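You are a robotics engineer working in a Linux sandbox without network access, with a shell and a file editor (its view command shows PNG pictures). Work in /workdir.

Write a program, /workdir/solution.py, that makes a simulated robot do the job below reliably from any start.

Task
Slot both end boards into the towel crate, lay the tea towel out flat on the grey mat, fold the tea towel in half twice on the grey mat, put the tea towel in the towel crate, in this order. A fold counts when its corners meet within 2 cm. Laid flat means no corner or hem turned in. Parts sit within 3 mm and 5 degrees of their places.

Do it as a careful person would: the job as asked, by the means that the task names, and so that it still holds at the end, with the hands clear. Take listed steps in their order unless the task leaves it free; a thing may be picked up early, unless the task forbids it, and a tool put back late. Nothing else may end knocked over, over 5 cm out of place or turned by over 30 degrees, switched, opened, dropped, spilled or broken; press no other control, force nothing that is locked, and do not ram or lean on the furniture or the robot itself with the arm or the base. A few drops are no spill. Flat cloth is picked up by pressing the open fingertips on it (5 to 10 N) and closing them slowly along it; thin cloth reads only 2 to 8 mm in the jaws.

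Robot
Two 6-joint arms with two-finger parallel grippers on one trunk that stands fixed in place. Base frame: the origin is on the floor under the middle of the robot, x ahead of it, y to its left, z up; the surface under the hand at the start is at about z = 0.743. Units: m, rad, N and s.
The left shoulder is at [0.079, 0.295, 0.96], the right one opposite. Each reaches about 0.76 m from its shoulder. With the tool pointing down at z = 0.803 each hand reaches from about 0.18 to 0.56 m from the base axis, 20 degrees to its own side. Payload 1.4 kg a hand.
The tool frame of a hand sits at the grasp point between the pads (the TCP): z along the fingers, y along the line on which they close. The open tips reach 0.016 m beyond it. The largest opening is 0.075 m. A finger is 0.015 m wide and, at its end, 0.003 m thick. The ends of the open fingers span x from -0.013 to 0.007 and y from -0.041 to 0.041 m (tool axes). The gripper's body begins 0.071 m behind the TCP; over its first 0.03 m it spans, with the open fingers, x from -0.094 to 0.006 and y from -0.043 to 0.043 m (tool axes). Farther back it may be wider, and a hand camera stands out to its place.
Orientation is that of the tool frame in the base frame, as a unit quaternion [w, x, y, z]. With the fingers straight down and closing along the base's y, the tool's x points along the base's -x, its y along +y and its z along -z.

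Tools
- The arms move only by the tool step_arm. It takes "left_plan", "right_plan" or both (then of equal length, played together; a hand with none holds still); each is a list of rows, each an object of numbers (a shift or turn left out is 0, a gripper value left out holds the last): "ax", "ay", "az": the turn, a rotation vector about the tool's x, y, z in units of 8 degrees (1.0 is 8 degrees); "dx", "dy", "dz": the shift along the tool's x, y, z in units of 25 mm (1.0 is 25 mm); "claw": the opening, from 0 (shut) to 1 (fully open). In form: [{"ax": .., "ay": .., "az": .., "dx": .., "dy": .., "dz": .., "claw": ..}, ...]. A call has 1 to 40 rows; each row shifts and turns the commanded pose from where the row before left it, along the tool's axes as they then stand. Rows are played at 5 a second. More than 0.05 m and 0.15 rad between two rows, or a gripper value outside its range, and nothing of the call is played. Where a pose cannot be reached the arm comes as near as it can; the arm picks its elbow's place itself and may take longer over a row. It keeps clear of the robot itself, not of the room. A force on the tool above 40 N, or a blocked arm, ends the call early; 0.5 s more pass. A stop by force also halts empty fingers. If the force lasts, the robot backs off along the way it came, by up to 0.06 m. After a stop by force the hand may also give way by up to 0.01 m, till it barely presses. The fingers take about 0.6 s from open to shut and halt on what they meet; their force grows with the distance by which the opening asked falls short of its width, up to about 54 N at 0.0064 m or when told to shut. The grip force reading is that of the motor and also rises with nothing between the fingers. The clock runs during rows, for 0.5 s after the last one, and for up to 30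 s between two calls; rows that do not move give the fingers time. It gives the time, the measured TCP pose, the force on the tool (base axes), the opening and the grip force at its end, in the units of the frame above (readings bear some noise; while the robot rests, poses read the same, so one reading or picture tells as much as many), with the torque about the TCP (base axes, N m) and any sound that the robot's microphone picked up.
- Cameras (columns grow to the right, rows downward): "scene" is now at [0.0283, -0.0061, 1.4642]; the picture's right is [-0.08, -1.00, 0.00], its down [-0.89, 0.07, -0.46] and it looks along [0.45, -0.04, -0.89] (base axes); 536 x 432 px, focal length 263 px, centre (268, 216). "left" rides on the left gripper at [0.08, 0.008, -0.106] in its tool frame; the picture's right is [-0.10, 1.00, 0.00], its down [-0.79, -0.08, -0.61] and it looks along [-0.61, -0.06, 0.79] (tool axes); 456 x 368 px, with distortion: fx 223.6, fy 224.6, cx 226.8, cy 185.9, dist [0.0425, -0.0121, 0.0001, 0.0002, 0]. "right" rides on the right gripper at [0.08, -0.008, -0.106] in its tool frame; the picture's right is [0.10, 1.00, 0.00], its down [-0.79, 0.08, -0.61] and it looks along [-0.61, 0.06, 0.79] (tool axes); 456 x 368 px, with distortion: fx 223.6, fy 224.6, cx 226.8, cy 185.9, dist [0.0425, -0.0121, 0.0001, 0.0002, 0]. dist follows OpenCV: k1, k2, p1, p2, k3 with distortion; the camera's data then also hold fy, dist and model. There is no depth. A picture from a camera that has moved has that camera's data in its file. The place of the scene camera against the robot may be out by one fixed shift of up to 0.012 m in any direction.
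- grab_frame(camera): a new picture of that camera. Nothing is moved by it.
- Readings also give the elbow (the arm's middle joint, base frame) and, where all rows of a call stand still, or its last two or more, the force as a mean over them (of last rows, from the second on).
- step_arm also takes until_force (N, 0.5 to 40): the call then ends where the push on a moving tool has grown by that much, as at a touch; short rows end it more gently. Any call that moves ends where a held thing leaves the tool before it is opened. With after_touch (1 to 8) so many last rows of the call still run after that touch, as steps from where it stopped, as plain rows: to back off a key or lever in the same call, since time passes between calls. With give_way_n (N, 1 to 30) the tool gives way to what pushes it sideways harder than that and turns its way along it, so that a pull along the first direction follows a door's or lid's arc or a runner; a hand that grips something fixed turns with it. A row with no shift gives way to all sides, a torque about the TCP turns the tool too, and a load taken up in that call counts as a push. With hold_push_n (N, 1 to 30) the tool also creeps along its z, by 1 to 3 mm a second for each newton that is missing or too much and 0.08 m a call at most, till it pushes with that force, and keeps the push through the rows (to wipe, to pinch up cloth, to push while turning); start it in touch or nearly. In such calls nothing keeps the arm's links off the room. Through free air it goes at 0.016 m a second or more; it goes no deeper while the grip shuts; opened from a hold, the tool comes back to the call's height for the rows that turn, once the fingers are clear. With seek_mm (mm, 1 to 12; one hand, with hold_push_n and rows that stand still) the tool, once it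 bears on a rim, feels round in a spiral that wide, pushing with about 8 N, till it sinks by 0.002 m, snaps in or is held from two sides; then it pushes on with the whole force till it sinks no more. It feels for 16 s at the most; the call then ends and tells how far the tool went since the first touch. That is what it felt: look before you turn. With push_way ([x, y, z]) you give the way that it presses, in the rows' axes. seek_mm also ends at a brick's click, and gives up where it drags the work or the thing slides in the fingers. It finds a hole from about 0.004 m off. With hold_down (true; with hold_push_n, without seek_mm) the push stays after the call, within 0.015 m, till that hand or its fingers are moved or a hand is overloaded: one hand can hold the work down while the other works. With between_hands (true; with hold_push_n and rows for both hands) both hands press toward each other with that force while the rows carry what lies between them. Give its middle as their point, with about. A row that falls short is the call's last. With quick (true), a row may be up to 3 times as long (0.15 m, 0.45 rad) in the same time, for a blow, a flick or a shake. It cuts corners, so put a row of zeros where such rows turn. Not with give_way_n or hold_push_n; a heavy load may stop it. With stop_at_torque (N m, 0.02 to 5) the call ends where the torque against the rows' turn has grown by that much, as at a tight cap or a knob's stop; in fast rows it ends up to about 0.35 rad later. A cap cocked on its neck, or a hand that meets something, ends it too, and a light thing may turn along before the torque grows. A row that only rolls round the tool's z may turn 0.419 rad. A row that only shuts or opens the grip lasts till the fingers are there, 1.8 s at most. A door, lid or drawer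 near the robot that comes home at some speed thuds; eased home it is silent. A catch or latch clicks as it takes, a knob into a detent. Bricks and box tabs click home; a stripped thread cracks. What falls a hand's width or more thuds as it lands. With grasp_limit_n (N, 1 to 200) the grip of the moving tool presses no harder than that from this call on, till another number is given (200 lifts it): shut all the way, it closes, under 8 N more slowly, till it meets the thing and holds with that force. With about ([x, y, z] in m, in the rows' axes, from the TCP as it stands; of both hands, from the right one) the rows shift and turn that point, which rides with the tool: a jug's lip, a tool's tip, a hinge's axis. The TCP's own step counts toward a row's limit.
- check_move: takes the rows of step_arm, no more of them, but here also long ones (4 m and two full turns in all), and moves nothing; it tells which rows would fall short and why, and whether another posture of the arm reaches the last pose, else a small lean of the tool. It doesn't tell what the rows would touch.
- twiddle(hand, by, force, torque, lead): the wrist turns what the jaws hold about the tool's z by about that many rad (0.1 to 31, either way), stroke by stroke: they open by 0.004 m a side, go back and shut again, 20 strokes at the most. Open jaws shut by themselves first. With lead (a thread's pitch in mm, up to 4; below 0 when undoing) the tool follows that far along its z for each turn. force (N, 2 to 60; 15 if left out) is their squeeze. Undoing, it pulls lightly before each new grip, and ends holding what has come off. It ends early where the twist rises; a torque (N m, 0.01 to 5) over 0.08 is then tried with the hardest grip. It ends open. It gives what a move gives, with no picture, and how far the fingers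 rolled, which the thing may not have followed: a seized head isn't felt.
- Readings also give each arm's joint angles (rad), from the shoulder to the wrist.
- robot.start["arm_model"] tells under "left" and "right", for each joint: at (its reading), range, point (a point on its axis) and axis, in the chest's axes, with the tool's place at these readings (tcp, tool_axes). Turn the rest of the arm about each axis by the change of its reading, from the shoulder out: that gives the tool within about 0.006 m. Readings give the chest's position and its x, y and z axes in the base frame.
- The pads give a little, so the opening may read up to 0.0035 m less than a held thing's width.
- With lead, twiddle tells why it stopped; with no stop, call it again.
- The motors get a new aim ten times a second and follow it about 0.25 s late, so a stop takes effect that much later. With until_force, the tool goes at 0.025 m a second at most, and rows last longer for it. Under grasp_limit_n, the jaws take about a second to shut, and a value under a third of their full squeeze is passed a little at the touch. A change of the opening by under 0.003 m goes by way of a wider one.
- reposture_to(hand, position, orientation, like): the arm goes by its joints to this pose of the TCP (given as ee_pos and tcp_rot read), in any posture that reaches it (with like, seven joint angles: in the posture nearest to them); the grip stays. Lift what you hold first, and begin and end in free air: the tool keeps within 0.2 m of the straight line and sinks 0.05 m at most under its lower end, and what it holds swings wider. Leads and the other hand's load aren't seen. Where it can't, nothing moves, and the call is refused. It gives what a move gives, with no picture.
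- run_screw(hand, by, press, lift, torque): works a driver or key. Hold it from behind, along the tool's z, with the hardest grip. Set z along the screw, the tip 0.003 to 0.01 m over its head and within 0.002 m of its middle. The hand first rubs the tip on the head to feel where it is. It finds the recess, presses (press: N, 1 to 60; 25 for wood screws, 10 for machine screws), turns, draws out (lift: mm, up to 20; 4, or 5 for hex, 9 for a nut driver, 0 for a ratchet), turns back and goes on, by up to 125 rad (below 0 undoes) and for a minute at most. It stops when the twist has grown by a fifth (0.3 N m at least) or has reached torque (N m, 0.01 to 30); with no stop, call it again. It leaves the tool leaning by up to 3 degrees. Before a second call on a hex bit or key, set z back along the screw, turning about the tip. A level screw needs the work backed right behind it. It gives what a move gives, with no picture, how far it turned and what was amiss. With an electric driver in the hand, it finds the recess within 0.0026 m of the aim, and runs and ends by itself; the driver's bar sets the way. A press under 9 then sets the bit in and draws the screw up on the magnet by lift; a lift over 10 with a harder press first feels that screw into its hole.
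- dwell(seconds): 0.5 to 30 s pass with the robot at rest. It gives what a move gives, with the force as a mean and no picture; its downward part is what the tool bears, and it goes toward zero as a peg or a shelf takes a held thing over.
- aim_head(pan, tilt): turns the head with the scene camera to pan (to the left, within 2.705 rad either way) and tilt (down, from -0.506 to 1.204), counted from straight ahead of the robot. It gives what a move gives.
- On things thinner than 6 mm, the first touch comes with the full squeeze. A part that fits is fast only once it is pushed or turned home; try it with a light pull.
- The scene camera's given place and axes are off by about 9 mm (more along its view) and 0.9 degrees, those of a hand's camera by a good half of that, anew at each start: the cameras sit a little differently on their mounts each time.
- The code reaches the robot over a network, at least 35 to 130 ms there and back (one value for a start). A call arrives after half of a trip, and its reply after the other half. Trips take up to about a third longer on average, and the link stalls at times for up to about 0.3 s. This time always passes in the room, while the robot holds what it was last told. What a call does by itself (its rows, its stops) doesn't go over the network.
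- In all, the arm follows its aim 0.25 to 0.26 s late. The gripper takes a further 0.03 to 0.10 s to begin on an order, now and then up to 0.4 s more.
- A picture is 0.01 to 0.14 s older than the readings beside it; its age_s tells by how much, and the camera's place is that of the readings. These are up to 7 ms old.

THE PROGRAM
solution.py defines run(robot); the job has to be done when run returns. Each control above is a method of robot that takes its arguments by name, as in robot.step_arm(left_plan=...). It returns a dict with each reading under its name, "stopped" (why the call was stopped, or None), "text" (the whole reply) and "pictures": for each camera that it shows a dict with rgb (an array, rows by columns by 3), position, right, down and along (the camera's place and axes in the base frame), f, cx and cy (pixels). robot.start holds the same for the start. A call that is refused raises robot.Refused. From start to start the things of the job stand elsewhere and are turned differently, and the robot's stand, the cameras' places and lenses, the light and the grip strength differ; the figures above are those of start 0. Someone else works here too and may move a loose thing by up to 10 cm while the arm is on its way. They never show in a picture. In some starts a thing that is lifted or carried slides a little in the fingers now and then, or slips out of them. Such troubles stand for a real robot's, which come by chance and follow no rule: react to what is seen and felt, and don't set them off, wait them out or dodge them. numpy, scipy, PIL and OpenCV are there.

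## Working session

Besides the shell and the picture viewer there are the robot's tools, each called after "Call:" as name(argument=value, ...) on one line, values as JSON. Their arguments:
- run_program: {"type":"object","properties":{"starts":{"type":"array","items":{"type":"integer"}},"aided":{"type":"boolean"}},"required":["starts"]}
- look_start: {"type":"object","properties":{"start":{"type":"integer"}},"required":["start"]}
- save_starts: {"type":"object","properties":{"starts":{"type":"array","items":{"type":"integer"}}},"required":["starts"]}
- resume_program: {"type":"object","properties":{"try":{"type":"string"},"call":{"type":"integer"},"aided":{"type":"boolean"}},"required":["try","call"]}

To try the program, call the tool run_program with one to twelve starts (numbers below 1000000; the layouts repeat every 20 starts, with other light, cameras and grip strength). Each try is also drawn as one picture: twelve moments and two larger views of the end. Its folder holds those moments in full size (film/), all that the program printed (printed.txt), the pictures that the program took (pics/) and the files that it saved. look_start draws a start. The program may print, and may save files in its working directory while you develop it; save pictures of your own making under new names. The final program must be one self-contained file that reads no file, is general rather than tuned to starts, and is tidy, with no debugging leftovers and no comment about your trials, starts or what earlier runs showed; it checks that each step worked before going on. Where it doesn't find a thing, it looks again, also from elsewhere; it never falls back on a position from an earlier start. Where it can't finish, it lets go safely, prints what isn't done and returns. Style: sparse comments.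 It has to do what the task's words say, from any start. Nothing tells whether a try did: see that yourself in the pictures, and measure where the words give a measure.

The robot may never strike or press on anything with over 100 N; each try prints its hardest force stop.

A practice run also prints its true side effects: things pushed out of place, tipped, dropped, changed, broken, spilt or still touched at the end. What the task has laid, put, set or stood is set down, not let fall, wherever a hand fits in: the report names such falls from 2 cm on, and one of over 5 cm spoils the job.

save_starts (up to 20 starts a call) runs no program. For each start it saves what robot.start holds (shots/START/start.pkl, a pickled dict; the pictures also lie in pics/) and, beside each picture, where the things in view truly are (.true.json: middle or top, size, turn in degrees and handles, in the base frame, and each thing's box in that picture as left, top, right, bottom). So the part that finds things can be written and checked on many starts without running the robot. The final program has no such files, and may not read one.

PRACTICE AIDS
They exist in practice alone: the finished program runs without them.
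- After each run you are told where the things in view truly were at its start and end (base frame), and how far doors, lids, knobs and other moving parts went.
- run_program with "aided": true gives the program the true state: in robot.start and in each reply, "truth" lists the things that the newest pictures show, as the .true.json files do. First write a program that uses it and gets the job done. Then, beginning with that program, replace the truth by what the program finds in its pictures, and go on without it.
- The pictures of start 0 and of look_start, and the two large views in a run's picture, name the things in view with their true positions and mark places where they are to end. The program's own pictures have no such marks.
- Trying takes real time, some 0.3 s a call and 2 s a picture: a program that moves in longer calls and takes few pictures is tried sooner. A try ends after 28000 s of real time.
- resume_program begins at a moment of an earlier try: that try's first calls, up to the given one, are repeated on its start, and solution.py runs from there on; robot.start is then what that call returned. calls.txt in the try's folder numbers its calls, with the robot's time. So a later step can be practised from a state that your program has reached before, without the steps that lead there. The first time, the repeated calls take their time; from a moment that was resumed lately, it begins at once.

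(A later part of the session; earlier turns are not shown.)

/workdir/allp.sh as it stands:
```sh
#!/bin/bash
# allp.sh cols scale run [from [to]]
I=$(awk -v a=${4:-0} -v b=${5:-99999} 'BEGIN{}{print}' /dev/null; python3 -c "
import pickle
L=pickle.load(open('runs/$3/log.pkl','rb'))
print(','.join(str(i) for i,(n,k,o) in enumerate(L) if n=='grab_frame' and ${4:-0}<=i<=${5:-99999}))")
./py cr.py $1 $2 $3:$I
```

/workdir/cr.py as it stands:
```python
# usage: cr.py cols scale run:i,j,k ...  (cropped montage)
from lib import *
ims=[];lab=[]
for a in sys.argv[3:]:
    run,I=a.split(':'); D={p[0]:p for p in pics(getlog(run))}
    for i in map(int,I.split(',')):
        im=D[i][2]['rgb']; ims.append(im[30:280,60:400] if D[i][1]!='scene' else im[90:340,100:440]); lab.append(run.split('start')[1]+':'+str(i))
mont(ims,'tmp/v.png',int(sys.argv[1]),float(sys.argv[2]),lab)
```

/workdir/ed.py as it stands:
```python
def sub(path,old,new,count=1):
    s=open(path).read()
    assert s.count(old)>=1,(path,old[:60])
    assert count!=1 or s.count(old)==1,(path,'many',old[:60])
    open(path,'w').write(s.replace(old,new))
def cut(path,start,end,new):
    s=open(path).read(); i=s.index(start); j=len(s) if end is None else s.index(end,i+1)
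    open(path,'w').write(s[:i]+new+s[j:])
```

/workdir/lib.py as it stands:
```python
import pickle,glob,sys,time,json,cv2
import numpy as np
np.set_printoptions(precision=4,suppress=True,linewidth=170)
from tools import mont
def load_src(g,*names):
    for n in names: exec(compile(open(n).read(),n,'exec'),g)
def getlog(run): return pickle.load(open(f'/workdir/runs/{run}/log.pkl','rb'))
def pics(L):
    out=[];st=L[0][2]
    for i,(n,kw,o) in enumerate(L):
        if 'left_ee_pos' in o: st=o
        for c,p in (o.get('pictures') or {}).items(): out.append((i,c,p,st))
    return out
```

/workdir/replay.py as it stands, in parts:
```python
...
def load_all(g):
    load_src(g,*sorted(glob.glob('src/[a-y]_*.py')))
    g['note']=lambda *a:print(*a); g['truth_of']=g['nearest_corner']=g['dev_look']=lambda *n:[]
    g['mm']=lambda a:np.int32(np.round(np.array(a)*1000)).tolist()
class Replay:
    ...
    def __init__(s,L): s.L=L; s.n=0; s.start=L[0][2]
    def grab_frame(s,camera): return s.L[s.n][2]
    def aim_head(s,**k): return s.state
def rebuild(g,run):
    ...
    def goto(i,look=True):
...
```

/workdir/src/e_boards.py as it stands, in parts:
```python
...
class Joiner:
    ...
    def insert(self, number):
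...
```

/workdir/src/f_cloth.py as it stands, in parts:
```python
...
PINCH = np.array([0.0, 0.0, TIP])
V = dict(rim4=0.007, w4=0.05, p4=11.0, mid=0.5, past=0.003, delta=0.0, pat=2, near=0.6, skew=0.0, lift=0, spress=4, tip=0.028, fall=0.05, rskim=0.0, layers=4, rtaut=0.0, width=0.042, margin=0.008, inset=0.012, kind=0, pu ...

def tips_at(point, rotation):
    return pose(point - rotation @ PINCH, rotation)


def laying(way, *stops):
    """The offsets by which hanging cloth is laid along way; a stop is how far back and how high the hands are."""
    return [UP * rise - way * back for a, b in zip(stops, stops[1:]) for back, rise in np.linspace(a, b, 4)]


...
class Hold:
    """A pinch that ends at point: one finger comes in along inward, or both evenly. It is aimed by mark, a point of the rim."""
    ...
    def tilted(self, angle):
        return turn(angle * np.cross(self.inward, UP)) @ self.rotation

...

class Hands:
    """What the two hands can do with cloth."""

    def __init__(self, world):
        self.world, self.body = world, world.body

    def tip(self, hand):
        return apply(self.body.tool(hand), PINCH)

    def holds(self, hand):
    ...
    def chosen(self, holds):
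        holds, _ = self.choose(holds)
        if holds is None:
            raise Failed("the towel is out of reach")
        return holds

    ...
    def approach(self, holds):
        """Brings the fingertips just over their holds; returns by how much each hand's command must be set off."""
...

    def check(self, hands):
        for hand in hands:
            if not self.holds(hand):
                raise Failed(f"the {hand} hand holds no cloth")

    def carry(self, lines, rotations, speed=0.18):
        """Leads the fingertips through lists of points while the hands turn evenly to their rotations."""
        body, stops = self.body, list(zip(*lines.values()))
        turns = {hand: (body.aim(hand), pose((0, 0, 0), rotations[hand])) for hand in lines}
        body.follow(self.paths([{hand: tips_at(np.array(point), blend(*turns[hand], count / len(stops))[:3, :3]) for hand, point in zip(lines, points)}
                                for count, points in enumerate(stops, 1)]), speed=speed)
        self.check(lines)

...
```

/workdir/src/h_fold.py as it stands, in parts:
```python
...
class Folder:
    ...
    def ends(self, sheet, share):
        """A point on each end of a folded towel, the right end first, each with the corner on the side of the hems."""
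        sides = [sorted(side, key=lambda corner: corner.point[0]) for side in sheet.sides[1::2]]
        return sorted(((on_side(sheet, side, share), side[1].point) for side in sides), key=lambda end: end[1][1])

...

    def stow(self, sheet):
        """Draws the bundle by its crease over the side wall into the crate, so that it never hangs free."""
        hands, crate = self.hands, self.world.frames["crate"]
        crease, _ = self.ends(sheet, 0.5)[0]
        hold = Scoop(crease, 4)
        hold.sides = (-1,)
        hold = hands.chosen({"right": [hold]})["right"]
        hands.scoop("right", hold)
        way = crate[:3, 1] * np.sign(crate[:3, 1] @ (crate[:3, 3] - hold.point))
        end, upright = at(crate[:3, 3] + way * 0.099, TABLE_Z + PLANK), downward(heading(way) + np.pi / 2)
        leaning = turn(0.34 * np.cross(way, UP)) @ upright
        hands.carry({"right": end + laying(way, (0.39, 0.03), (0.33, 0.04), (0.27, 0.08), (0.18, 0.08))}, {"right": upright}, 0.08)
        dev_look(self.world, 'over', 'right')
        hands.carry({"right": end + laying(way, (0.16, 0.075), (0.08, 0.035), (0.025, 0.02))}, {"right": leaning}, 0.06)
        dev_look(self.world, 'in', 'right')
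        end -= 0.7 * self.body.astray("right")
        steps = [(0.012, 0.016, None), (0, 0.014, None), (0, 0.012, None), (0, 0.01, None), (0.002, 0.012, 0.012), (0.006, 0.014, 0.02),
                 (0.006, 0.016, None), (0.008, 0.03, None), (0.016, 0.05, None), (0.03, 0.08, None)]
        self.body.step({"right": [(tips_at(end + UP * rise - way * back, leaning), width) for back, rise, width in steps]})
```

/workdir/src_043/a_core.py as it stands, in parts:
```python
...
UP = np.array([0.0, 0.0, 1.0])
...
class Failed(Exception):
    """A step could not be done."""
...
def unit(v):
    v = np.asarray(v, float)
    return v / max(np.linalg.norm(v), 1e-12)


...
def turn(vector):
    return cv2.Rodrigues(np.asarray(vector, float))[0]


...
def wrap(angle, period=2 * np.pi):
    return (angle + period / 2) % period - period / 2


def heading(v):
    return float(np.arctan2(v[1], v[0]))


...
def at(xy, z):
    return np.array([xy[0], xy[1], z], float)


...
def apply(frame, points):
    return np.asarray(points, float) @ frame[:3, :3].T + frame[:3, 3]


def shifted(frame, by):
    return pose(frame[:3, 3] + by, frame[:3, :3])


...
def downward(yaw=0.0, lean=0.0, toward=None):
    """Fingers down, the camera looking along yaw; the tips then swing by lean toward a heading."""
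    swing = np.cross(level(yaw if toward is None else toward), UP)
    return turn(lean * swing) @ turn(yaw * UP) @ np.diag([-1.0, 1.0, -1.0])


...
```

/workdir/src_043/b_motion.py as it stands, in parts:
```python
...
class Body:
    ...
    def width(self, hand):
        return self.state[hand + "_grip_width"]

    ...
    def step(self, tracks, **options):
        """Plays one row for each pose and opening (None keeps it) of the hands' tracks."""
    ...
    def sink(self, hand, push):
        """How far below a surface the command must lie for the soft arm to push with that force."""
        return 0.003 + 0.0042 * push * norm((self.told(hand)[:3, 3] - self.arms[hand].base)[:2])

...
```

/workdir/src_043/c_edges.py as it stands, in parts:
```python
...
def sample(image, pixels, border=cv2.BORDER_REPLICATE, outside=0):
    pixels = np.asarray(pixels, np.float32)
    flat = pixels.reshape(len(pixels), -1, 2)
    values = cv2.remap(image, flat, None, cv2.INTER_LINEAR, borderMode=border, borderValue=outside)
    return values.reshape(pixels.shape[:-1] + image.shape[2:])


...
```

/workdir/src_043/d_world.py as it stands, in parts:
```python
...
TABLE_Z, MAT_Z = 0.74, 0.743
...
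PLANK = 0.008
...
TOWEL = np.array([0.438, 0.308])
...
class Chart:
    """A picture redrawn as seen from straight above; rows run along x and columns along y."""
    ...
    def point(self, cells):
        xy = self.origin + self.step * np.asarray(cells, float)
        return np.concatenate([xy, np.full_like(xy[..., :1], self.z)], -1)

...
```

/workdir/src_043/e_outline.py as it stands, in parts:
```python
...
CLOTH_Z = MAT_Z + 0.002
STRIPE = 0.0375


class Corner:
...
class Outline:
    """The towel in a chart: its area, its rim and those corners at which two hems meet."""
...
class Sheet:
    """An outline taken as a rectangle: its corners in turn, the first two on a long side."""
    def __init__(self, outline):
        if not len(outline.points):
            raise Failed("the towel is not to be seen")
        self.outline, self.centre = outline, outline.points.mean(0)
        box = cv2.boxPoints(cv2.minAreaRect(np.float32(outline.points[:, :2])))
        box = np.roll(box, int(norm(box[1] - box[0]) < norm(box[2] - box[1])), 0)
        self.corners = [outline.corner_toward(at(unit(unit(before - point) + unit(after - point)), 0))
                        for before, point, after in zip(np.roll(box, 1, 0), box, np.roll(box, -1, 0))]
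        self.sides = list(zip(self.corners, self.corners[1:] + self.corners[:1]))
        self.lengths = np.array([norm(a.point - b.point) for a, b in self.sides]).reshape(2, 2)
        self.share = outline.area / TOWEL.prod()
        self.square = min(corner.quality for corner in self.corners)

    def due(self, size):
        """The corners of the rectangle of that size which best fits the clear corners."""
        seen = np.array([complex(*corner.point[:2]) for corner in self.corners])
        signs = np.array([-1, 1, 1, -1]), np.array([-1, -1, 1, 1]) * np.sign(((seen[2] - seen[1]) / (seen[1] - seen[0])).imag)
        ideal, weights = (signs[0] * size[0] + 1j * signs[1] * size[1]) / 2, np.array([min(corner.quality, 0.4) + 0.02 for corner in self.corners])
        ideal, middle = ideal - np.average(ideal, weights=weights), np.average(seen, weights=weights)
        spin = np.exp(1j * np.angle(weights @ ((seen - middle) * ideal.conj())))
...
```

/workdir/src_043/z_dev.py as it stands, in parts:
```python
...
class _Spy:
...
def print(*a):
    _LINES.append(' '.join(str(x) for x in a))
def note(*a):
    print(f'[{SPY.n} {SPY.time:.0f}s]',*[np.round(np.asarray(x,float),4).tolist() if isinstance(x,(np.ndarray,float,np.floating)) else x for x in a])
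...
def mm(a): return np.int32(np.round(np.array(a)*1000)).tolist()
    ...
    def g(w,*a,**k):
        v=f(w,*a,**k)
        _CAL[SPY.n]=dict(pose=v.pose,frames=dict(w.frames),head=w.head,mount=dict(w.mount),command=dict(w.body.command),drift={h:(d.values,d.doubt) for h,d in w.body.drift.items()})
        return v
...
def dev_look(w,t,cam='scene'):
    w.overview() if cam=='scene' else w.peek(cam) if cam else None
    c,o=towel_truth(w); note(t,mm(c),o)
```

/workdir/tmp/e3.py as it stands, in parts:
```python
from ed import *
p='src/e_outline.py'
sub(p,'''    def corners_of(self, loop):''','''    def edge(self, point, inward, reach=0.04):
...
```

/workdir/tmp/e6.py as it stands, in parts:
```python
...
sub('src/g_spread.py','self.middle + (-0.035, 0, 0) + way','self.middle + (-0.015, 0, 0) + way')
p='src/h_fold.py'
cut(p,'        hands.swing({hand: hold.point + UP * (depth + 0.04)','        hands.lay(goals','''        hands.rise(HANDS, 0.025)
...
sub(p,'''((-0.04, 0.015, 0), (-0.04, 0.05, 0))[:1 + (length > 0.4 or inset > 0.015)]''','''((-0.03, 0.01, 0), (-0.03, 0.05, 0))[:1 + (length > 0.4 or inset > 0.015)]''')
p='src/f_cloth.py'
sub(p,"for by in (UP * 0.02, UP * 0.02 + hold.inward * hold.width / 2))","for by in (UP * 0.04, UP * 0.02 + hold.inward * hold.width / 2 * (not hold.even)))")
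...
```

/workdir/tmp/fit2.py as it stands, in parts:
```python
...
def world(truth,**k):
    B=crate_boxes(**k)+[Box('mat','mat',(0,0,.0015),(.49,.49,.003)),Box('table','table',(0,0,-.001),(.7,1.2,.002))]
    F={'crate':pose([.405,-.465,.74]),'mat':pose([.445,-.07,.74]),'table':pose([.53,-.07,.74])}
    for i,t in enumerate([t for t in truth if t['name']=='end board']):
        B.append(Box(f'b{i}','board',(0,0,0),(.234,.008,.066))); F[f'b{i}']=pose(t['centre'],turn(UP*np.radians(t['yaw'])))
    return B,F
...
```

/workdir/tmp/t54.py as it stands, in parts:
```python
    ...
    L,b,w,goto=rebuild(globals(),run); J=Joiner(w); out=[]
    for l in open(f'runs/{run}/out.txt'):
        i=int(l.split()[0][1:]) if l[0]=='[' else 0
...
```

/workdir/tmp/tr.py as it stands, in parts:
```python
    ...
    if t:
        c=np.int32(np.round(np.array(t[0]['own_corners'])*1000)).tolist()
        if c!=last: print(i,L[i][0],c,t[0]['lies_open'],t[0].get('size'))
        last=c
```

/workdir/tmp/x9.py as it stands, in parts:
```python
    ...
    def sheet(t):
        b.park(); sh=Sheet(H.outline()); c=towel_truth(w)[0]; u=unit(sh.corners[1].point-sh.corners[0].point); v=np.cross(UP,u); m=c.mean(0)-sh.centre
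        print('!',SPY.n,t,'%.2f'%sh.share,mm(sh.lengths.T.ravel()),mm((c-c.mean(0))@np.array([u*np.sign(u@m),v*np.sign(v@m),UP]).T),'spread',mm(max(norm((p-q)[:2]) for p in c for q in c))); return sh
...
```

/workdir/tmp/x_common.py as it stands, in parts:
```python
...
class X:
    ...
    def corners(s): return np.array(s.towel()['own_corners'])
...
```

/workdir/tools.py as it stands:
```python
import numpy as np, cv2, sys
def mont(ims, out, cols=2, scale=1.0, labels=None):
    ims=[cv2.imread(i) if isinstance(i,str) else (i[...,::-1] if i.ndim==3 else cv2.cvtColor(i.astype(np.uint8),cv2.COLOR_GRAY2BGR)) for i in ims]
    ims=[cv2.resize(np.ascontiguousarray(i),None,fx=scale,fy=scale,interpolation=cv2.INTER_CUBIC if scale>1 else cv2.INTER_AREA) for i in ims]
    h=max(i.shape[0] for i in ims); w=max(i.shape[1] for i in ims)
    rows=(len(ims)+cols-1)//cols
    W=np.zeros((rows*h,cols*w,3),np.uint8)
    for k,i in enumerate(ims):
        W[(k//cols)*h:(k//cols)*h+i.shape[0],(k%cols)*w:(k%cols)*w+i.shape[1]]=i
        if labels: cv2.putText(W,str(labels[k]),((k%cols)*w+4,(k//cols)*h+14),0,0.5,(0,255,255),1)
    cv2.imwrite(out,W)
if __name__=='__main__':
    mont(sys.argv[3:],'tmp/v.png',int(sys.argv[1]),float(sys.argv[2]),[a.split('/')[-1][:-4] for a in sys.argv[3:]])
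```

```bash
cd /workdir && cat > tmp/t60.py <<'EOF'
from lib import *
for run,a,b in(('050_start1',22,25),('043_start8',301,307)):
    L=getlog(run)
    for i in range(a,min(b,len(L))):
        o=L[i][2]
        if 'right_ee_pos' in o: print(i,o['stopped'],*[o['right_'+k] for k in('ee_pos','wrist_force','ft_torque','grip_width','joint angles')],o.get('text','')[:600] if o['stopped'] else '')
EOF
./py tmp/t60.py; grep -n "^\[30[0-9] " runs/043_start8/out.txt | cut -c1-200
```

```text
22 None [0.4268, -0.1155, 0.7977] [0.6, -1.2, 1.3] [-0.01, 0.0, 0.02] 0.0402 [0.171, 1.056, 0.0, 1.229, 1.068, 0.703, -0.267] 
23 None [0.4219, -0.0896, 0.7753] [5.9, -3.2, 1.8] [-0.15, -0.08, 0.05] 0.0402 [0.229, 1.054, 0.0, 1.319, 0.873, 0.698, -0.148] 
24 stopped in row 1 (right hand): the force on the tool passed its limit at 40 N (the readings are from after the stop); the commanded pose is now the measured one [0.4177, -0.0821, 0.7754] [0.5, -0.4, -0.9] [0.02, 0.02, 0.03] 0.0402 [0.25, 1.056, 0.0, 1.314, 0.876, 0.703, -0.14] time: 662.1
left_ee_pos: [0.1912, 0.5627, 0.9632]
left_tcp_rot: [0.011, -0.515, 0.857, 0.016]
left_wrist_force: [-0.2, -0.3, -0.8]
left_ft_torque: [-0.01, -0.01, -0.05]
left_grip_width: 0.0747
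left_grip_force: 0.1
left_joint angles: [-1.098, 0.218, 0.0, 1.644, 1.244, 1.585, -0.016]
left_elbow: [0.0935, 0.3696, 1.2171]
right_ee_pos: [0.4177, -0.0821, 0.7754]
right_tcp_rot: [-0.072, -0.154, 0.893, 0.416]
right_wrist_force: [0.5, -0.4, -0.9]
right_ft_torque: [0.02, 0.02, 0.03]
right_grip_width: 0.0402
right_grip_force: 0.1
right_joint angles: [0.25, 1.056, 0.0, 1.314, 0.876, 0.703, -0.14]
right_e
301 None [0.5066, -0.2529, 0.7632] [-1.5, -0.7, 2.1] [-0.06, 0.01, -0.01] 0.0146 [0.084, 0.925, 0.0, 1.344, 0.726, 1.546, 0.12] 
302 None [0.5146, -0.2502, 0.7626] [-4.6, -0.1, 2.3] [-0.03, 0.04, 0.0] 0.0147 [0.089, 0.997, 0.0, 1.213, 0.822, 1.548, 0.124] 
303 None [0.5213, -0.2486, 0.7625] [-7.0, -0.6, 2.7] [0.02, 0.01, 0.04] 0.0147 [0.091, 1.023, 0.0, 1.159, 0.846, 1.548, 0.124] 
304 None [0.5197, -0.2486, 0.8174] [-1.0, -0.7, -0.8] [0.0, -0.06, 0.02] 0.0147 [0.091, 0.942, 0.0, 1.086, 1.004, 1.546, 0.124] 
305 stopped in row 18 (right hand): the force on the tool passed its limit at 40 N (the readings are from after the stop); the commanded pose is now the measured one [0.5312, -0.2579, 0.8093] [-4.1, 0.2, 0.0] [-0.06, -0.08, -0.06] 0.0749 [-0.148, 0.899, 0.0, 1.365, 0.841, 1.124, 1.543] time: 545.4
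left_ee_pos: [0.4106, 0.11, 0.8083]
left_tcp_rot: [-0.167, -0.567, 0.793, -0.145]
left_wrist_force: [0.1, 0.3, -0.1]
left_ft_torque: [0.01, 0.0, -0.03]
left_grip_width: 0.0751
left_grip_force: 0.1
left_joint angles: [0.215, 0.689, 0.0, 1.759, 0.703, 1.126, 1.45]
left_elbow: [0.2458, 0.2598, 1.1653]
right_ee_pos: [0.5312, -0.2579, 0.8093]
right_tcp_rot: [-0.129, 0.727, 0.649, 0.182]
right_wrist_force: [-4.1, 0.2, 0.0]
right_ft_torque: [-0.06, -0.08, -0.06]
right_grip_width: 0.0749
right_grip_force: 0.0
right_joint angles: [-0.148, 0.899, 0.0, 1.365, 0.841, 1.124, 1.543]
right_elbow:
306 None [0.5315, -0.2577, 0.8097] [0.3, -0.5, 0.1] [-0.02, -0.05, 0.02] 0.0447 [-0.148, 0.899, 0.0, 1.363, 0.841, 1.122, 1.541] 
120:[303 539s] stroke right [508, -270] [14, 4] [14, 4, 0] 29 [-7.0, -0.6, 2.7]
121:[305 545s] failed stopped in row 18 (right hand): the force on the tool passed its limit at 40 N (the readings are from after the stop); the commanded pose is now the measured one
122:[309 552s] look 0.54 0.51 [0.9, 0.0, 0.7, 0.9] [425, 444, 160, 168] [[220, 4, -1], [216, 3, 4], [-218, -5, 0], [-218, -2, -2]] gaps [4, 3, 439] dent 121
```

```bash
cd /workdir && cat > tmp/e.py <<'EOF'
from ed import *
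sub('src/f_cloth.py','''class Hands:
''','''class Wedge(Scoop):
    """A hold on a crease: the slanted lower finger slides under it, so that the jaws shut without shifting the layers."""

    DEPTH = 0.038

    def __init__(self, mark):
        Hold.__init__(self, mark.point - 0.012 * mark.inward, mark.inward, 0.05, mark)
        self.sides, self.push = (-1,), V['wpush']

    def pose(self, opened=1.0, rise=0.0, outward=0.0):
        rotation = self.tilted(V['wtilt'])
        across = rotation[:, 1] * np.sign(rotation[2, 1])
        return tips_at(self.point - self.inward * outward + UP * (rise + 0.003) + across * opened * self.width / 2, rotation)


class Hands:
''')
sub('src/f_cloth.py',"rim4=0.007, w4=0.05, p4=11.0,","wtilt=0.85, wpush=0.0,")
sub('src/f_cloth.py','''    def check(self, hands):''','''    def wedge(self, hand, hold):
        """Takes up a crease with all its layers."""
        body = self.body
        offset, low, deep = self.approach({hand: hold})[hand], -body.sink(hand, hold.push), -hold.DEPTH - 0.014
        steps = [(1, rise, 0) for rise in (0.008, 0, low - 0.003, low - 0.003)] + [(1, low, outward) for outward in np.linspace(0, deep, 9)]
        steps += [(opened, low, deep) for opened in (1, 0.8, 0.6, 0.4, 0.2, 0, 0)] + [(0, rise, deep) for rise in (0.005, 0.02)]
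        body.step({hand: [(shifted(hold.pose(*step), offset), step[0] * hold.width) for step in steps]})
        note('wedged', body.width(hand), mm((self.tip(hand) - hold.mark.point) @ hold.inward))
        if body.width(hand) < 0.0029:
            raise Failed("the jaws hold too few layers")

    def check(self, hands):''')
cut('src/h_fold.py','    def stow(self, sheet):',None,'''    def stow(self, sheet):
        """Draws the bundle by its crease over the side wall into the crate, so that it never hangs free."""
        hands, crate = self.hands, self.world.frames["crate"]
        hold = hands.chosen({"right": [Wedge(self.ends(sheet, 0.5)[0][0])]})["right"]
        hands.wedge("right", hold)
        dev_look(self.world, 'wedged', 'right')
        way = crate[:3, 1] * np.sign(crate[:3, 1] @ (crate[:3, 3] - hold.point))
        end = at(crate[:3, 3] + way * 0.074, TABLE_Z + PLANK)
        upright = turn(0.12 * np.cross(UP, way)) @ downward(heading(way) + np.pi / 2)
        hands.carry({"right": np.linspace(hands.tip("right"), end - way * 0.35 + UP * 0.03, 5)[1:]}, {"right": upright}, 0.08)
        dev_look(self.world, 'before', 'scene')
        hands.carry({"right": end + laying(way, (0.33, 0.04), (0.27, 0.075), (0.15, 0.075), (0.07, 0.035), (0.0, 0.014))}, {"right": upright}, 0.07)
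        dev_look(self.world, 'in', 'right')
        steps = [(0, 0.012, None), (0.002, 0.012, 0.012), (0.004, 0.014, 0.02), (0.004, 0.03, None), (0, 0.05, None), (0, 0.08, None)]
        self.body.step({"right": [(tips_at(end + UP * rise - way * back, upright), width) for back, rise, width in steps]})
''')
EOF
python3 -c "import sys;sys.path.insert(0,'.');exec(open('tmp/e.py').read())"; ./py tmp/t4.py 040_start12 | tail -6; ./mkres tmp/x9.py 042_start1:72
```

```text
    lean 0 (-1,) [478, -222, 743]
fix
stow
   FAILED the jaws hold too few layers
fix
476.6 21.103726863861084
```

Call:
resume_program(try="042_start1", call=329, aided=true)

```text
start 1: the program ran to its end; ended at 660 s after 17 calls; force stops 0; side effects: none; picture: runs/051_start1/film.png
truly, at the start (base frame, m): end board middle [0.223, 0.329, 0.778], turned -82.0 degrees; end board middle [0.273, 0.336, 0.778], turned -82.0 degrees; tea towel middle [0.498, 0.309, 0.759], its own corners [[0.451, 0.386, 0.741], [0.403, 0.274, 0.741], [0.595, 0.3, 0.741], [0.554, 0.376, 0.741]], 24% lying open; grey mat top [0.445, -0.07, 0.743], turned -90.0 degrees; towel crate top [0.405, -0.465, 0.748], turned -90.0 degrees; board rest middle [0.248, 0.332, 0.75], turned -82.0 degrees
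truly, at the end (base frame, m): end board middle [0.234, -0.469, 0.781], turned 90.0 degrees; end board middle [0.564, -0.473, 0.781], turned -90.0 degrees; tea towel middle [0.392, -0.467, 0.754], its own corners [[0.465, -0.357, 0.759], [0.466, -0.366, 0.754], [0.468, -0.366, 0.756], [0.463, -0.378, 0.757]], 25% lying open; grey mat top [0.445, -0.07, 0.743], turned -90.0 degrees; towel crate top [0.4, -0.47, 0.748], turned -91.0 degrees; towel crate middle [0.4, -0.47, 0.77], turned -91.0 degrees; board rest middle [0.247, 0.332, 0.75], turned -82.0 degrees
! 2 start 0.26 [216, 222, 169, 159] [[2, 0, -2], [3, 1, 0], [4, 2, 2], [-9, -3, 1]] spread 14
! 15 STOWED 0.25 [200, 212, 152, 154] [[10, -1, 2], [1, 0, -3], [1, 2, -1], [-11, -2, 0]] spread 21
wall 75 cpu 1
```

```bash
cd /workdir && cat runs/051_start1/out.txt && ./allp.sh 3 1.0 051_start1 5 30
```

```text
! 2 start 0.26 [216, 222, 169, 159] [[2, 0, -2], [3, 1, 0], [4, 2, 2], [-9, -3, 1]] spread 14
[6 643s] wedged 0.0043 44
[7 643s] wedged [[382, 170, 749], [383, 169, 751], [384, 170, 752], [384, 156, 752]] 0.23
[9 646s] before [[453, -17, 750], [455, -20, 750], [456, -20, 752], [452, -33, 752]] 0.21
[11 652s] in [[468, -349, 760], [469, -358, 755], [471, -357, 757], [465, -369, 756]] 0.23
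! 15 STOWED 0.25 [200, 212, 152, 154] [[10, -1, 2], [1, 0, -3], [1, 2, -1], [-11, -2, 0]] spread 21
```

View /workdir/tmp/v.png

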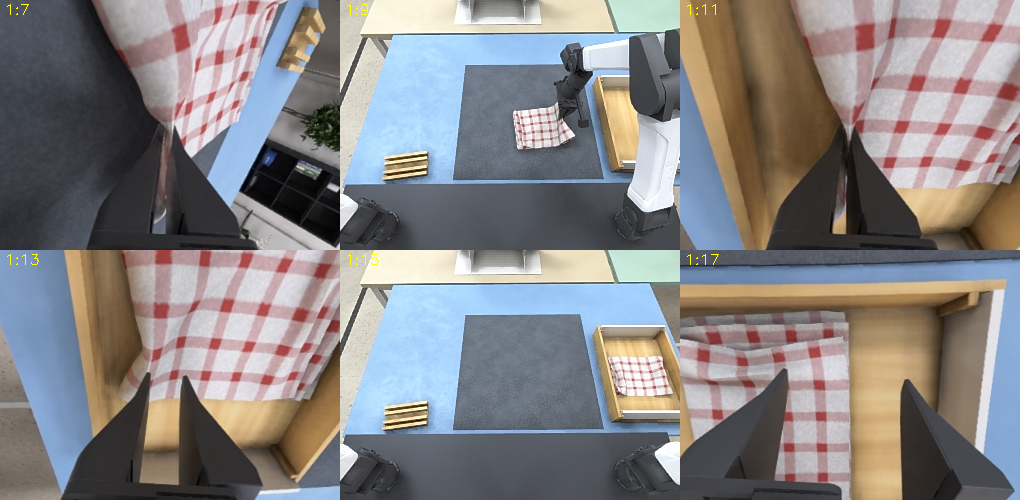

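```bash
cd /workdir && cat > tmp/mkset.py <<'EOF'
# collects scene views (arms parked) with truth: usage mkset.py out tagregex run...
from replay import *
import re
load_all(globals()); note=lambda *a:None
def true_frame(w):
    m=w.frames['mat']; h=heading(m[:3,0]); return m@pose([0,0,0],turn(UP*(wrap(h,np.pi/2)-h)))@pose([-.445,.07,-.74])
out=[]
for run in sys.argv[3:]:
    run=run.replace('runs/',''); L,b,w,goto=rebuild(globals(),run)
    for l in open(f'runs/{run}/out.txt'):
        m=re.match(r'(?:\[|! )(\d+) (?:\d+s\] )?(%s)'%sys.argv[2],l)
        if not m: continue
        i=int(m[1])
        while L[i][0]!='grab_frame' or L[i][1]['camera']!='scene': i-=1
        v=goto(i); t=[t for t in L[i][2]['truth'] if t['name']=='tea towel']
        if not t: continue
        out.append(dict(run=run,i=i,tag=m[2],view={k:x for k,x in v.__dict__.items()},frames=dict(w.frames),c=apply(true_frame(w),t[0]['own_corners']),open=t[0]['lies_open']))
        out[-1]['view']['smooth']=np.float16(v.smooth)
pickle.dump(out,open(sys.argv[1],'wb')); print(len(out))
EOF
cat >> replay.py <<'EOF'
def getset(g,*names):
    S=[s for n in names for s in pickle.load(open(n,'rb'))]
    for s in S:
        v=g['View'].__new__(g['View']); v.__dict__.update(s['view']); v.smooth=np.float32(v.smooth); s['v']=v; s['name']=s['run'][1:3]+'_'+s['run'].split('start')[1]+':'+str(s['i'])
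    return S
EOF
time ./py tmp/mkset.py tmp/set43.pkl 'look|FOLD1|FIX1|FOLD2|FIX2|STOWED|start' runs/043* runs/03[4-9]_start1 runs/04[12]_start1 runs/044_start1 runs/045_start1 runs/051_start1
cat > tmp/t61.py <<'EOF'
from replay import *
load_all(globals())
S=getset(globals(),'tmp/set43.pkl'); ims=[];lab=[]
for s in S:
    if s['tag'] in('FOLD2','FIX2','STOWED') and (s['run'][:3] in('043','051','045','039','041','042')):
        o=Outline(Chart(s['v'],CLOTH_Z,(.45,-.1),(.78,1.2),.002))
        ch=Chart(s['v'],CLOTH_Z+.005,o.points.mean(0),(.26,.3),.001); ims.append(np.uint8(sample(s['v'].rgb,ch.pixels))[::-1,::-1].copy()); lab.append(s['name'])
mont(ims,'tmp/v.png',6,.8,lab)
EOF
./py tmp/t61.py
```

```text
214
real	0m7.575s
user	0m4.535s
sys	0m2.857s
```

View /workdir/tmp/v.png

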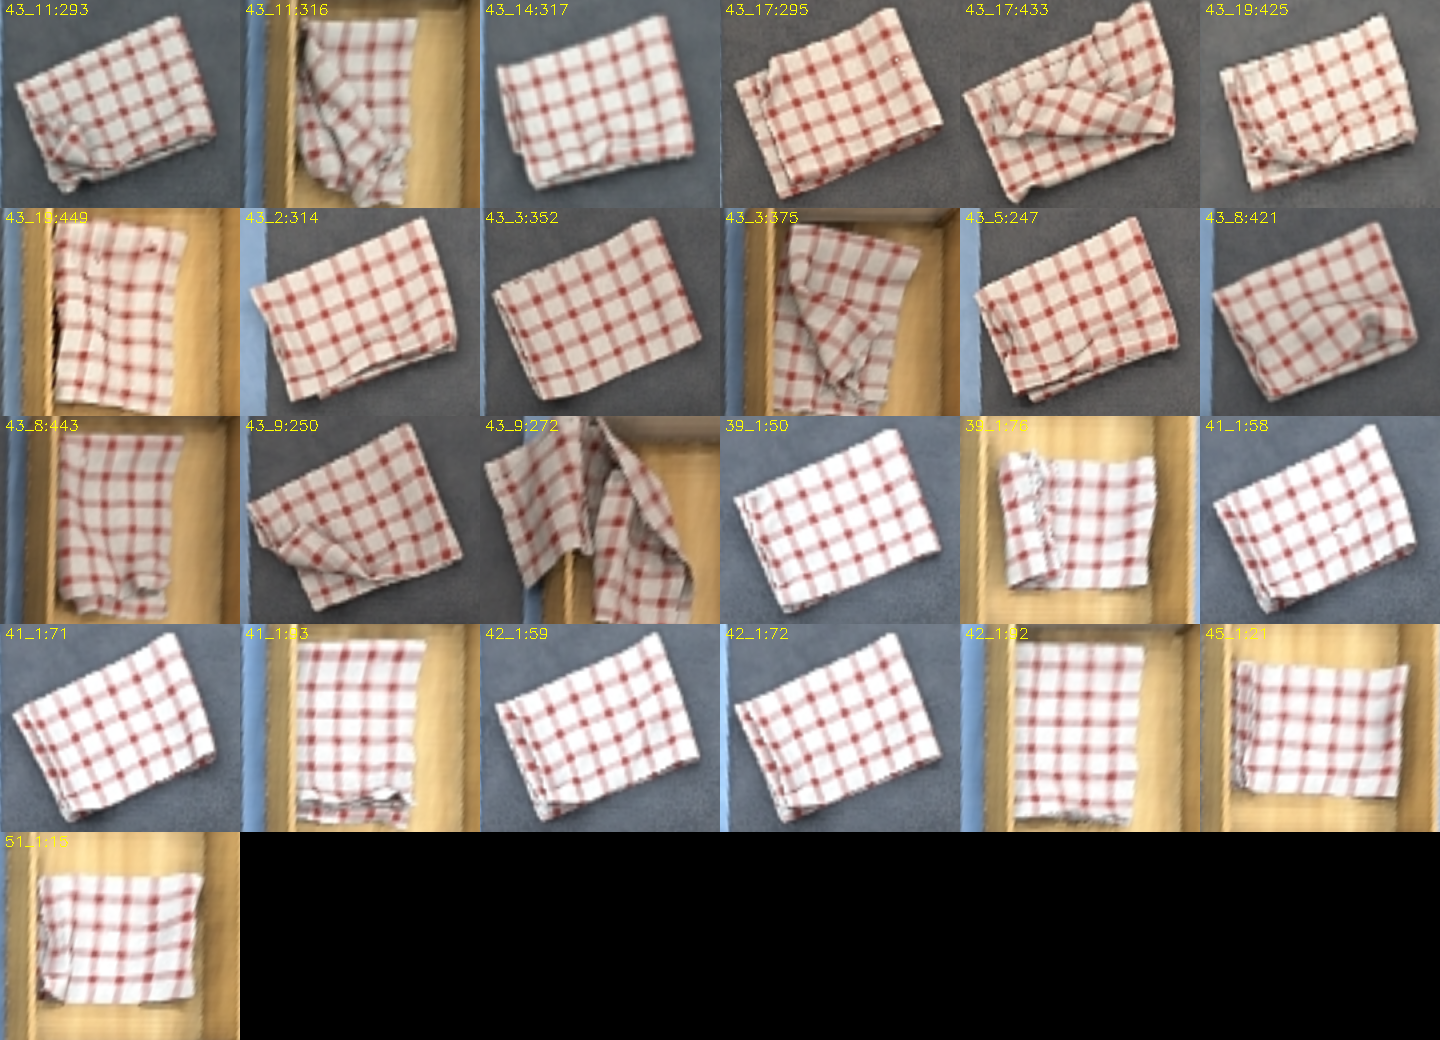

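```bash
cd /workdir && cat > tmp/e.py <<'EOF'
from ed import *
sub('src/e_outline.py','''        self.square = min(corner.quality for corner in self.corners)
''','''        self.square = min(corner.quality for corner in self.corners)
        along = unit(self.corners[1].point - self.corners[0].point + self.corners[2].point - self.corners[3].point)
        self.axes = np.array([along, np.cross(along, UP)]) * np.sign(along[1] + 1e-9)

    def corner(self, place):
        """The corner on the left (1) or right (-1), and on the far (1) or near (-1) side."""
        return max(self.corners, key=lambda corner: corner.point @ (place @ self.axes))
''')
open('src/e_outline.py','a').write('''

class Pattern:
    """Where the stripes run on the flat towel: by them the top layer of a pile is told from those below."""

    STEP, PATCH, REACH = 0.001, 0.046, (-0.008, 0.05)

    def __init__(self, sheet):
        seen = np.float32([sheet.corner(place).point[:2] for place in PLACES])
        spots = cv2.perspectiveTransform(sheet.outline.points[None, :, :2], cv2.getPerspectiveTransform(seen, np.float32(PLACES * TOWEL / 2)))[0]
        redness = sheet.outline.redness[sheet.outline.mask]
        self.phases = np.angle((redness - redness.mean()) @ np.exp(2j * np.pi / STRIPE * spots))

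    def find(self, sheet, place, spot, facing=1):
        """Where a spot of the towel (in halves of its size) lies on top at that corner of a pile, and how well it matches."""
        outline, start = sheet.outline, sheet.corner(place).point
        spots = spot * TOWEL / 2 - facing * np.outer(np.arange(0.004, self.PATCH, self.STEP), place)
        stripes = np.maximum(np.cos(2 * np.pi / STRIPE * spots - self.phases), -0.2)
        patch = np.float32(stripes[:, :1] + stripes[:, 1] + 0.7 * stripes[:, :1] * stripes[:, 1])
        depths = np.arange(self.REACH[0], self.REACH[1] + self.PATCH, self.STEP)
        grid, found = np.stack(np.meshgrid(depths, depths, indexing="ij"), -1), []
        for twists in itertools.product((0, -0.1, 0.1, -0.2, 0.2), repeat=2):
            inward = np.array([-side * turn(UP * twist) @ axis for side, twist, axis in zip(place, twists, sheet.axes)])
            cells = outline.chart.cell(start + (grid + 0.004) @ inward)
            scores = cv2.matchTemplate(sample(np.float32(outline.redness), cells[..., ::-1]), patch, cv2.TM_CCOEFF_NORMED)
            merits = scores - 5 * grid[:len(scores), :len(scores)].sum(-1) - 0.6 * np.square(twists).sum()
            for cell in np.argwhere(scores == ndimage.maximum_filter(scores, 21)):
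                found.append((merits[tuple(cell)], start + grid[tuple(cell)] @ inward, scores[tuple(cell)]))
        return max(found, key=lambda match: match[0])[1:]
''')
sub('src/e_outline.py','STRIPE = 0.0375\n','STRIPE = 0.0375\nPLACES = np.array([(1, 1), (-1, 1), (-1, -1), (1, -1)])\n')
EOF
python3 -c "import sys;sys.path.insert(0,'.');exec(open('tmp/e.py').read())"
cat > tmp/t62.py <<'EOF'
from replay import *
load_all(globals())
S=getset(globals(),*sys.argv[1:]); P=None
for n,s in enumerate(S):
    nxt=S[n+1]['tag'] if n+1<len(S) and S[n+1]['run']==s['run'] else ''
    if s['tag'] in('look','start') and nxt!='FOLD1': continue
    sh=Sheet(Outline(Chart(s['v'],CLOTH_Z+{'FOLD1':.002,'FIX1':.002,'FOLD2':.005,'FIX2':.005,'STOWED':.01}.get(s['tag'],0),(.49,-.07),(.78,1.2),.002))); c=s['c']; A=sh.axes.T
    if nxt=='FOLD1':
        P=Pattern(sh); lt,rt,rb,lb=[int((c@(p@sh.axes)).argmax()) for p in PLACES]
        print(s['name'],'flat',lt,mm(P.phases*STRIPE/2/np.pi),s['open'],'%.2f'%sh.share,mm([(sh.corner(p).point-c[k])@A*p for p,k in zip(PLACES,(lt,rt,rb,lb))]))
    elif s['tag'] in('FOLD1','FIX1'):
        o=[]
        for p,t,b in((PLACES[0],lt,lb),(PLACES[1],rt,rb)):
            q,sc=P.find(sh,p,p); k=sh.corner(p).point; W=(k-sh.corner(p*(1,-1)).point)@A[:,1]
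            o.append('true %s err %s %.2f seen %s outline %s W %d'%(mm((c[t]-c[b])@A*p),mm((q-c[t])@A*p),sc,mm((q-k)@A*p),mm((k@A*p)-np.maximum(c[t]@A*p,c[b]@A*p)),mm(W)))
        print('   ',s['i'],' | '.join(o).replace(', ',','))
    elif s['tag']!='STOWED' or s['run']>'044':
        p=PLACES[0]; q,sc=P.find(sh,p,-p,-1); k=sh.corner(p).point; q2,sc2=P.find(sh,PLACES[3],np.array([-1,0]),-1)
        print('   ',s['i'],s['tag'],('true %s err %s %.2f seen %s L %d near %s %.2f'%(mm((c[[lb,lt,rt,rb]]-k)@A),mm((q-c[rb])@A),sc,mm((q-k)@A),mm((k-sh.corner(PLACES[1]).point)@A[:,0]),mm((q2-sh.corner(PLACES[3]).point)@A),sc2)).replace(', ',','))
EOF
time ./py tmp/t62.py tmp/set43.pkl
```

```text
43_11:236 flat 0 [14, 11] 0.98 1.03 [[3, 9], [5, 6], [3, 0], [2, 2]]
    255 true [1,-18] err [1,5] 0.94 seen [2,-9] outline [-1,-4] W 153 | true [-5,-31] err [7,41] 0.85 seen [-3,9] outline [5,1] W 157
    276 true [-1,-4] err [-2,4] 0.94 seen [-2,-1] outline [0,1] W 147 | true [-5,-2] err [5,8] 0.95 seen [-1,2] outline [1,4] W 159
    293 FOLD2 true [[-5,-2],[-5,-7],[-1,-4],[-3,-4]] err [-3,1] 0.93 seen [-6,-3] L 227 near [-3,-8] 0.76
43_14:261 flat 1 [16, 12] 0.96 1.01 [[2, 8], [5, 4], [0, -1], [0, -3]]
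    280 true [1,-29] err [-2,14] 0.92 seen [1,-8] outline [-3,-7] W 162 | true [-4,-7] err [8,14] 0.91 seen [2,6] outline [2,1] W 150
    301 true [-1,-17] err [-4,16] 0.95 seen [-4,-4] outline [-1,3] W 161 | true [-7,-3] err [4,12] 0.88 seen [-2,7] outline [0,2] W 153
    317 FOLD2 true [[-10,-2],[-9,-20],[2,-14],[0,-6]] err [2,-7] 0.91 seen [2,-13] L 222 near [3,13] 0.90
43_17:241 flat 1 [15, 13] 0.96 1.02 [[4, 8], [5, 5], [-1, 2], [3, -4]]
    259 true [-11,-1] err [-4,12] 0.92 seen [-17,10] outline [1,1] W 152 | true [30,-4] err [9,11] 0.83 seen [-2,9] outline [12,-2] W 144
    280 true [-6,1] err [-2,13] 0.93 seen [-6,8] outline [-2,5] W 162 | true [7,18] err [8,12] 0.90 seen [-3,-4] outline [12,17] W 150
    295 FOLD2 true [[2,-4],[-3,-3],[-24,-14],[-45,-29]] err [-5,23] 0.92 seen [-50,-6] L 221 near [-21,17] 0.88
43_17:381 flat 3 [4, -11] 0.96 1.02 [[1, 2], [28, 30], [2, 1], [-1, 2]]
    398 true [-4,-17] err [16,-11] 0.91 seen [7,-31] outline [4,3] W 157 | true [11,-15] err [-19,29] 0.91 seen [-20,-2] outline [1,16] W 172
    417 true [-4,-6] err [15,-10] 0.90 seen [9,-20] outline [2,4] W 155 | true [-10,-10] err [16,-3] 0.86 seen [0,-10] outline [6,-3] W 153
    433 FOLD2 true [[0,-3],[-2,-10],[-32,-17],[-176,-65]] err [173,61] 0.76 seen [-3,-5] L 258 near [-5,30] 0.84
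43_19:369 flat 1 [16, 10] 0.93 0.97 [[0, 6], [7, 6], [3, -6], [-1, -2]]
    387 true [5,-29] err [-5,17] 0.94 seen [5,-6] outline [-10,-6] W 163 | true [-5,-19] err [7,18] 0.92 seen [1,3] outline [1,-4] W 142
    408 true [-2,-8] err [-3,16] 0.93 seen [-3,8] outline [-2,0] W 160 | true [-5,-4] err [8,12] 0.86 seen [-2,9] outline [4,0] W 134
    425 FOLD2 true [[3,3],[3,-4],[2,-23],[-12,-22]] err [7,-6] 0.93 seen [-5,-28] L 215 near [-21,13] 0.90
43_2:258 flat 1 [14, 14] 0.97 1.02 [[3, 10], [4, 6], [7, -3], [0, -3]]
    276 true [0,-32] err [-2,38] 0.86 seen [-1,1] outline [-1,5] W 174 | true [2,-31] err [-1,36] 0.83 seen [3,4] outline [-4,1] W 177
    297 true [-5,-9] err [-1,14] 0.94 seen [-6,0] outline [-1,4] W 164 | true [-6,-1] err [3,12] 0.95 seen [-4,8] outline [1,4] W 167
    314 FOLD2 true [[-38,0],[-39,-9],[-3,0],[-1,-3]] err [-1,-2] 0.86 seen [-1,-5] L 236 near [-1,-1] 0.93
43_3:305 flat 1 [16, 17] 0.98 1.04 [[1, 5], [3, 5], [-1, -2], [1, 4]]
    322 true [-3,2] err [-4,8] 0.93 seen [-7,8] outline [0,1] W 154 | true [3,2] err [2,9] 0.94 seen [-2,5] outline [4,4] W 165
    335 true [-3,2] err [-1,9] 0.92 seen [-4,8] outline [0,1] W 156 | true [-2,3] err [3,9] 0.92 seen [1,6] outline [1,3] W 158
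    352 FOLD2 true [[-14,1],[-17,5],[-2,-2],[-7,-4]] err [3,-3] 0.91 seen [-4,-6] L 229 near [-2,4] 0.87
43_5:192 flat 1 [14, 17] 0.98 1.04 [[3, 8], [5, 5], [-1, 0], [3, 1]]
    211 true [-4,-27] err [0,9] 0.90 seen [-4,-23] outline [0,5] W 174 | true [2,-32] err [2,11] 0.95 seen [6,-21] outline [-4,0] W 175
    232 true [-3,-2] err [-2,10] 0.95 seen [-6,2] outline [0,5] W 159 | true [-5,-2] err [4,10] 0.94 seen [-4,6] outline [3,2] W 163
    247 FOLD2 true [[-21,-3],[-12,-8],[2,-4],[4,-5]] err [-3,6] 0.81 seen [0,1] L 221 near [-2,5] 0.84
43_8:269 flat 1 [13, 16] 0.95 1.00 [[1, 4], [5, 10], [0, 0], [-1, 0]]
    286 true [-14,5] err [-1,8] 0.96 seen [-12,7] outline [-3,1] W 157 | true [10,-33] err [-28,10] 0.94 seen [-13,-29] outline [-15,6] W 159
43_8:365 flat 0 [12, 0] 0.97 1.03 [[3, 10], [2, 5], [4, 2], [-1, 1]]
    383 true [24,-18] err [-11,17] 0.86 seen [11,-15] outline [-22,14] W 171 | true [-7,4] err [1,-19] 0.97 seen [-9,-25] outline [3,6] W 165
    405 true [7,-1] err [4,-16] 0.91 seen [0,-31] outline [4,14] W 156 | true [-3,1] err [1,-18] 0.97 seen [-5,-22] outline [3,5] W 162
    421 FOLD2 true [[-39,-11],[-21,-14],[0,-4],[-1,-3]] err [1,-7] 0.88 seen [0,-10] L 230 near [-9,2] 0.80
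43_9:189 flat 1 [16, 18] 1.0 1.05 [[1, 9], [3, 8], [-1, -2], [-1, -2]]
    213 true [-10,-20] err [-3,12] 0.94 seen [-11,-13] outline [-1,5] W 161 | true [7,-31] err [-1,8] 0.89 seen [8,-17] outline [-8,-6] W 155
    233 true [-9,-20] err [-3,10] 0.94 seen [-9,-16] outline [-2,6] W 161 | true [-3,-15] err [4,9] 0.93 seen [0,-9] outline [1,3] W 160
    250 FOLD2 true [[-24,1],[-30,-19],[4,-11],[2,-3]] err [0,-3] 0.92 seen [2,-5] L 226 near [-13,-1] 0.85
34_1:2 flat 1 [11, 7] 1.0 1.03 [[3, 7], [-1, 3], [0, -2], [0, -4]]
    18 true [-12,-7] err [9,17] 0.76 seen [-3,9] outline [0,2] W 151 | true [0,6] err [0,-15] 0.92 seen [-1,-17] outline [0,2] W 162
    49 FOLD2 true [[-2,-16],[-14,-24],[2,-7],[-3,-11]] err [3,-9] 0.95 seen [0,-20] L 211 near [-2,0] 0.88
35_1:2 flat 1 [11, 7] 1.0 1.03 [[3, 7], [-1, 3], [0, -2], [0, -4]]
    17 true [9,33] err [3,7] 0.95 seen [0,5] outline [3,2] W 142 | true [8,49] err [-5,-36] 0.90 seen [-3,-37] outline [-2,1] W 144
    31 FOLD2 true [[-29,-30],[-23,-1],[-33,4],[-10,-41]] err [-21,45] 0.90 seen [-31,5] L 233 near [1,34] 0.90
36_1:2 flat 1 [11, 7] 1.0 1.03 [[3, 7], [-1, 3], [0, -2], [0, -4]]
    28 true [17,-37] err [-2,50] 0.91 seen [9,7] outline [-11,7] W 170 | true [4,-19] err [-6,25] 0.84 seen [-3,8] outline [-3,-2] W 158
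    49 FOLD2 true [[-34,-18],[-19,-55],[-44,-33],[-6,-15]] err [-3,-5] 0.77 seen [-9,-20] L 222 near [-6,19] 0.90
37_1:2 flat 1 [11, 7] 1.0 1.03 [[3, 7], [-1, 3], [0, -2], [0, -4]]
    26 true [-5,2] err [3,-13] 0.93 seen [-1,-15] outline [0,2] W 148 | true [5,-12] err [-3,19] 0.88 seen [-2,8] outline [-1,-1] W 157
    44 FOLD2 true [[-5,1],[-14,5],[2,-1],[-21,8]] err [0,-12] 0.95 seen [-21,-3] L 225 near [-10,23] 0.92
38_1:2 flat 1 [11, 7] 1.0 1.03 [[3, 7], [-1, 3], [0, -2], [0, -4]]
    26 true [-8,4] err [2,-14] 0.93 seen [-6,-15] outline [1,1] W 150 | true [9,-12] err [-3,14] 0.82 seen [-4,9] outline [1,-7] W 151
    44 FOLD2 true [[-25,9],[-42,14],[2,2],[-18,11]] err [-2,-12] 0.90 seen [-20,-1] L 231 near [-8,13] 0.91
39_1:2 flat 1 [11, 7] 1.0 1.03 [[3, 7], [-1, 3], [0, -2], [0, -4]]
    27 true [0,-11] err [3,20] 0.92 seen [3,8] outline [0,2] W 152 | true [2,7] err [0,-17] 0.91 seen [-1,-18] outline [1,1] W 158
    50 FOLD2 true [[-4,-4],[0,-14],[1,1],[-10,-6]] err [4,-11] 0.83 seen [-6,-17] L 219 near [8,3] 0.90
41_1:2 flat 1 [11, 7] 1.0 1.03 [[3, 7], [-1, 3], [0, -2], [0, -4]]
    19 true [-9,-1] err [4,-13] 0.91 seen [-6,-15] outline [1,1] W 149 | true [10,-12] err [-4,14] 0.81 seen [-3,9] outline [-1,-7] W 156
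    42 true [-6,1] err [3,-14] 0.94 seen [-4,-17] outline [1,2] W 156 | true [1,-1] err [0,-17] 0.88 seen [0,-18] outline [0,0] W 157
    58 FOLD2 true [[-7,-2],[-12,-2],[-1,-5],[-17,-3]] err [-3,-11] 0.93 seen [-21,-14] L 225 near [-13,28] 0.94
    71 FIX2 true [[-10,-1],[-16,0],[0,-4],[-14,-2]] err [-4,-12] 0.94 seen [-18,-14] L 225 near [-12,2] 0.84
42_1:2 flat 1 [11, 7] 1.0 1.03 [[3, 7], [-1, 3], [0, -2], [0, -4]]
    20 true [-1,-9] err [7,17] 0.90 seen [6,7] outline [1,1] W 152 | true [1,8] err [0,-18] 0.92 seen [-2,-18] outline [2,0] W 159
    43 true [-2,-3] err [4,-12] 0.92 seen [3,-17] outline [-1,1] W 158 | true [0,4] err [0,-16] 0.91 seen [-1,-18] outline [0,2] W 158
    59 FOLD2 true [[1,-2],[-1,-2],[-1,-1],[-17,-7]] err [-3,-12] 0.92 seen [-20,-19] L 222 near [-49,-1] 0.94
    72 FIX2 true [[-1,-2],[0,-2],[1,0],[-12,-6]] err [-5,-12] 0.93 seen [-17,-18] L 220 near [-47,-3] 0.92
    22 STOWED true [[13,-1],[17,-7],[12,-8],[7,-7]] err [1,-14] 0.87 seen [8,-21] L 192 near [8,-3] 0.82
    21 STOWED true [[13,-5],[14,-4],[-6,-8],[-23,-11]] err [-7,22] 0.85 seen [-30,11] L 223 near [-16,-6] 0.90
    15 STOWED true [[20,-4],[11,-3],[11,-1],[-1,-6]] err [-6,-13] 0.87 seen [-7,-19] L 211 near [-24,-8] 0.77
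real	0m10.936s
user	0m16.523s
sys	0m1.281s
```

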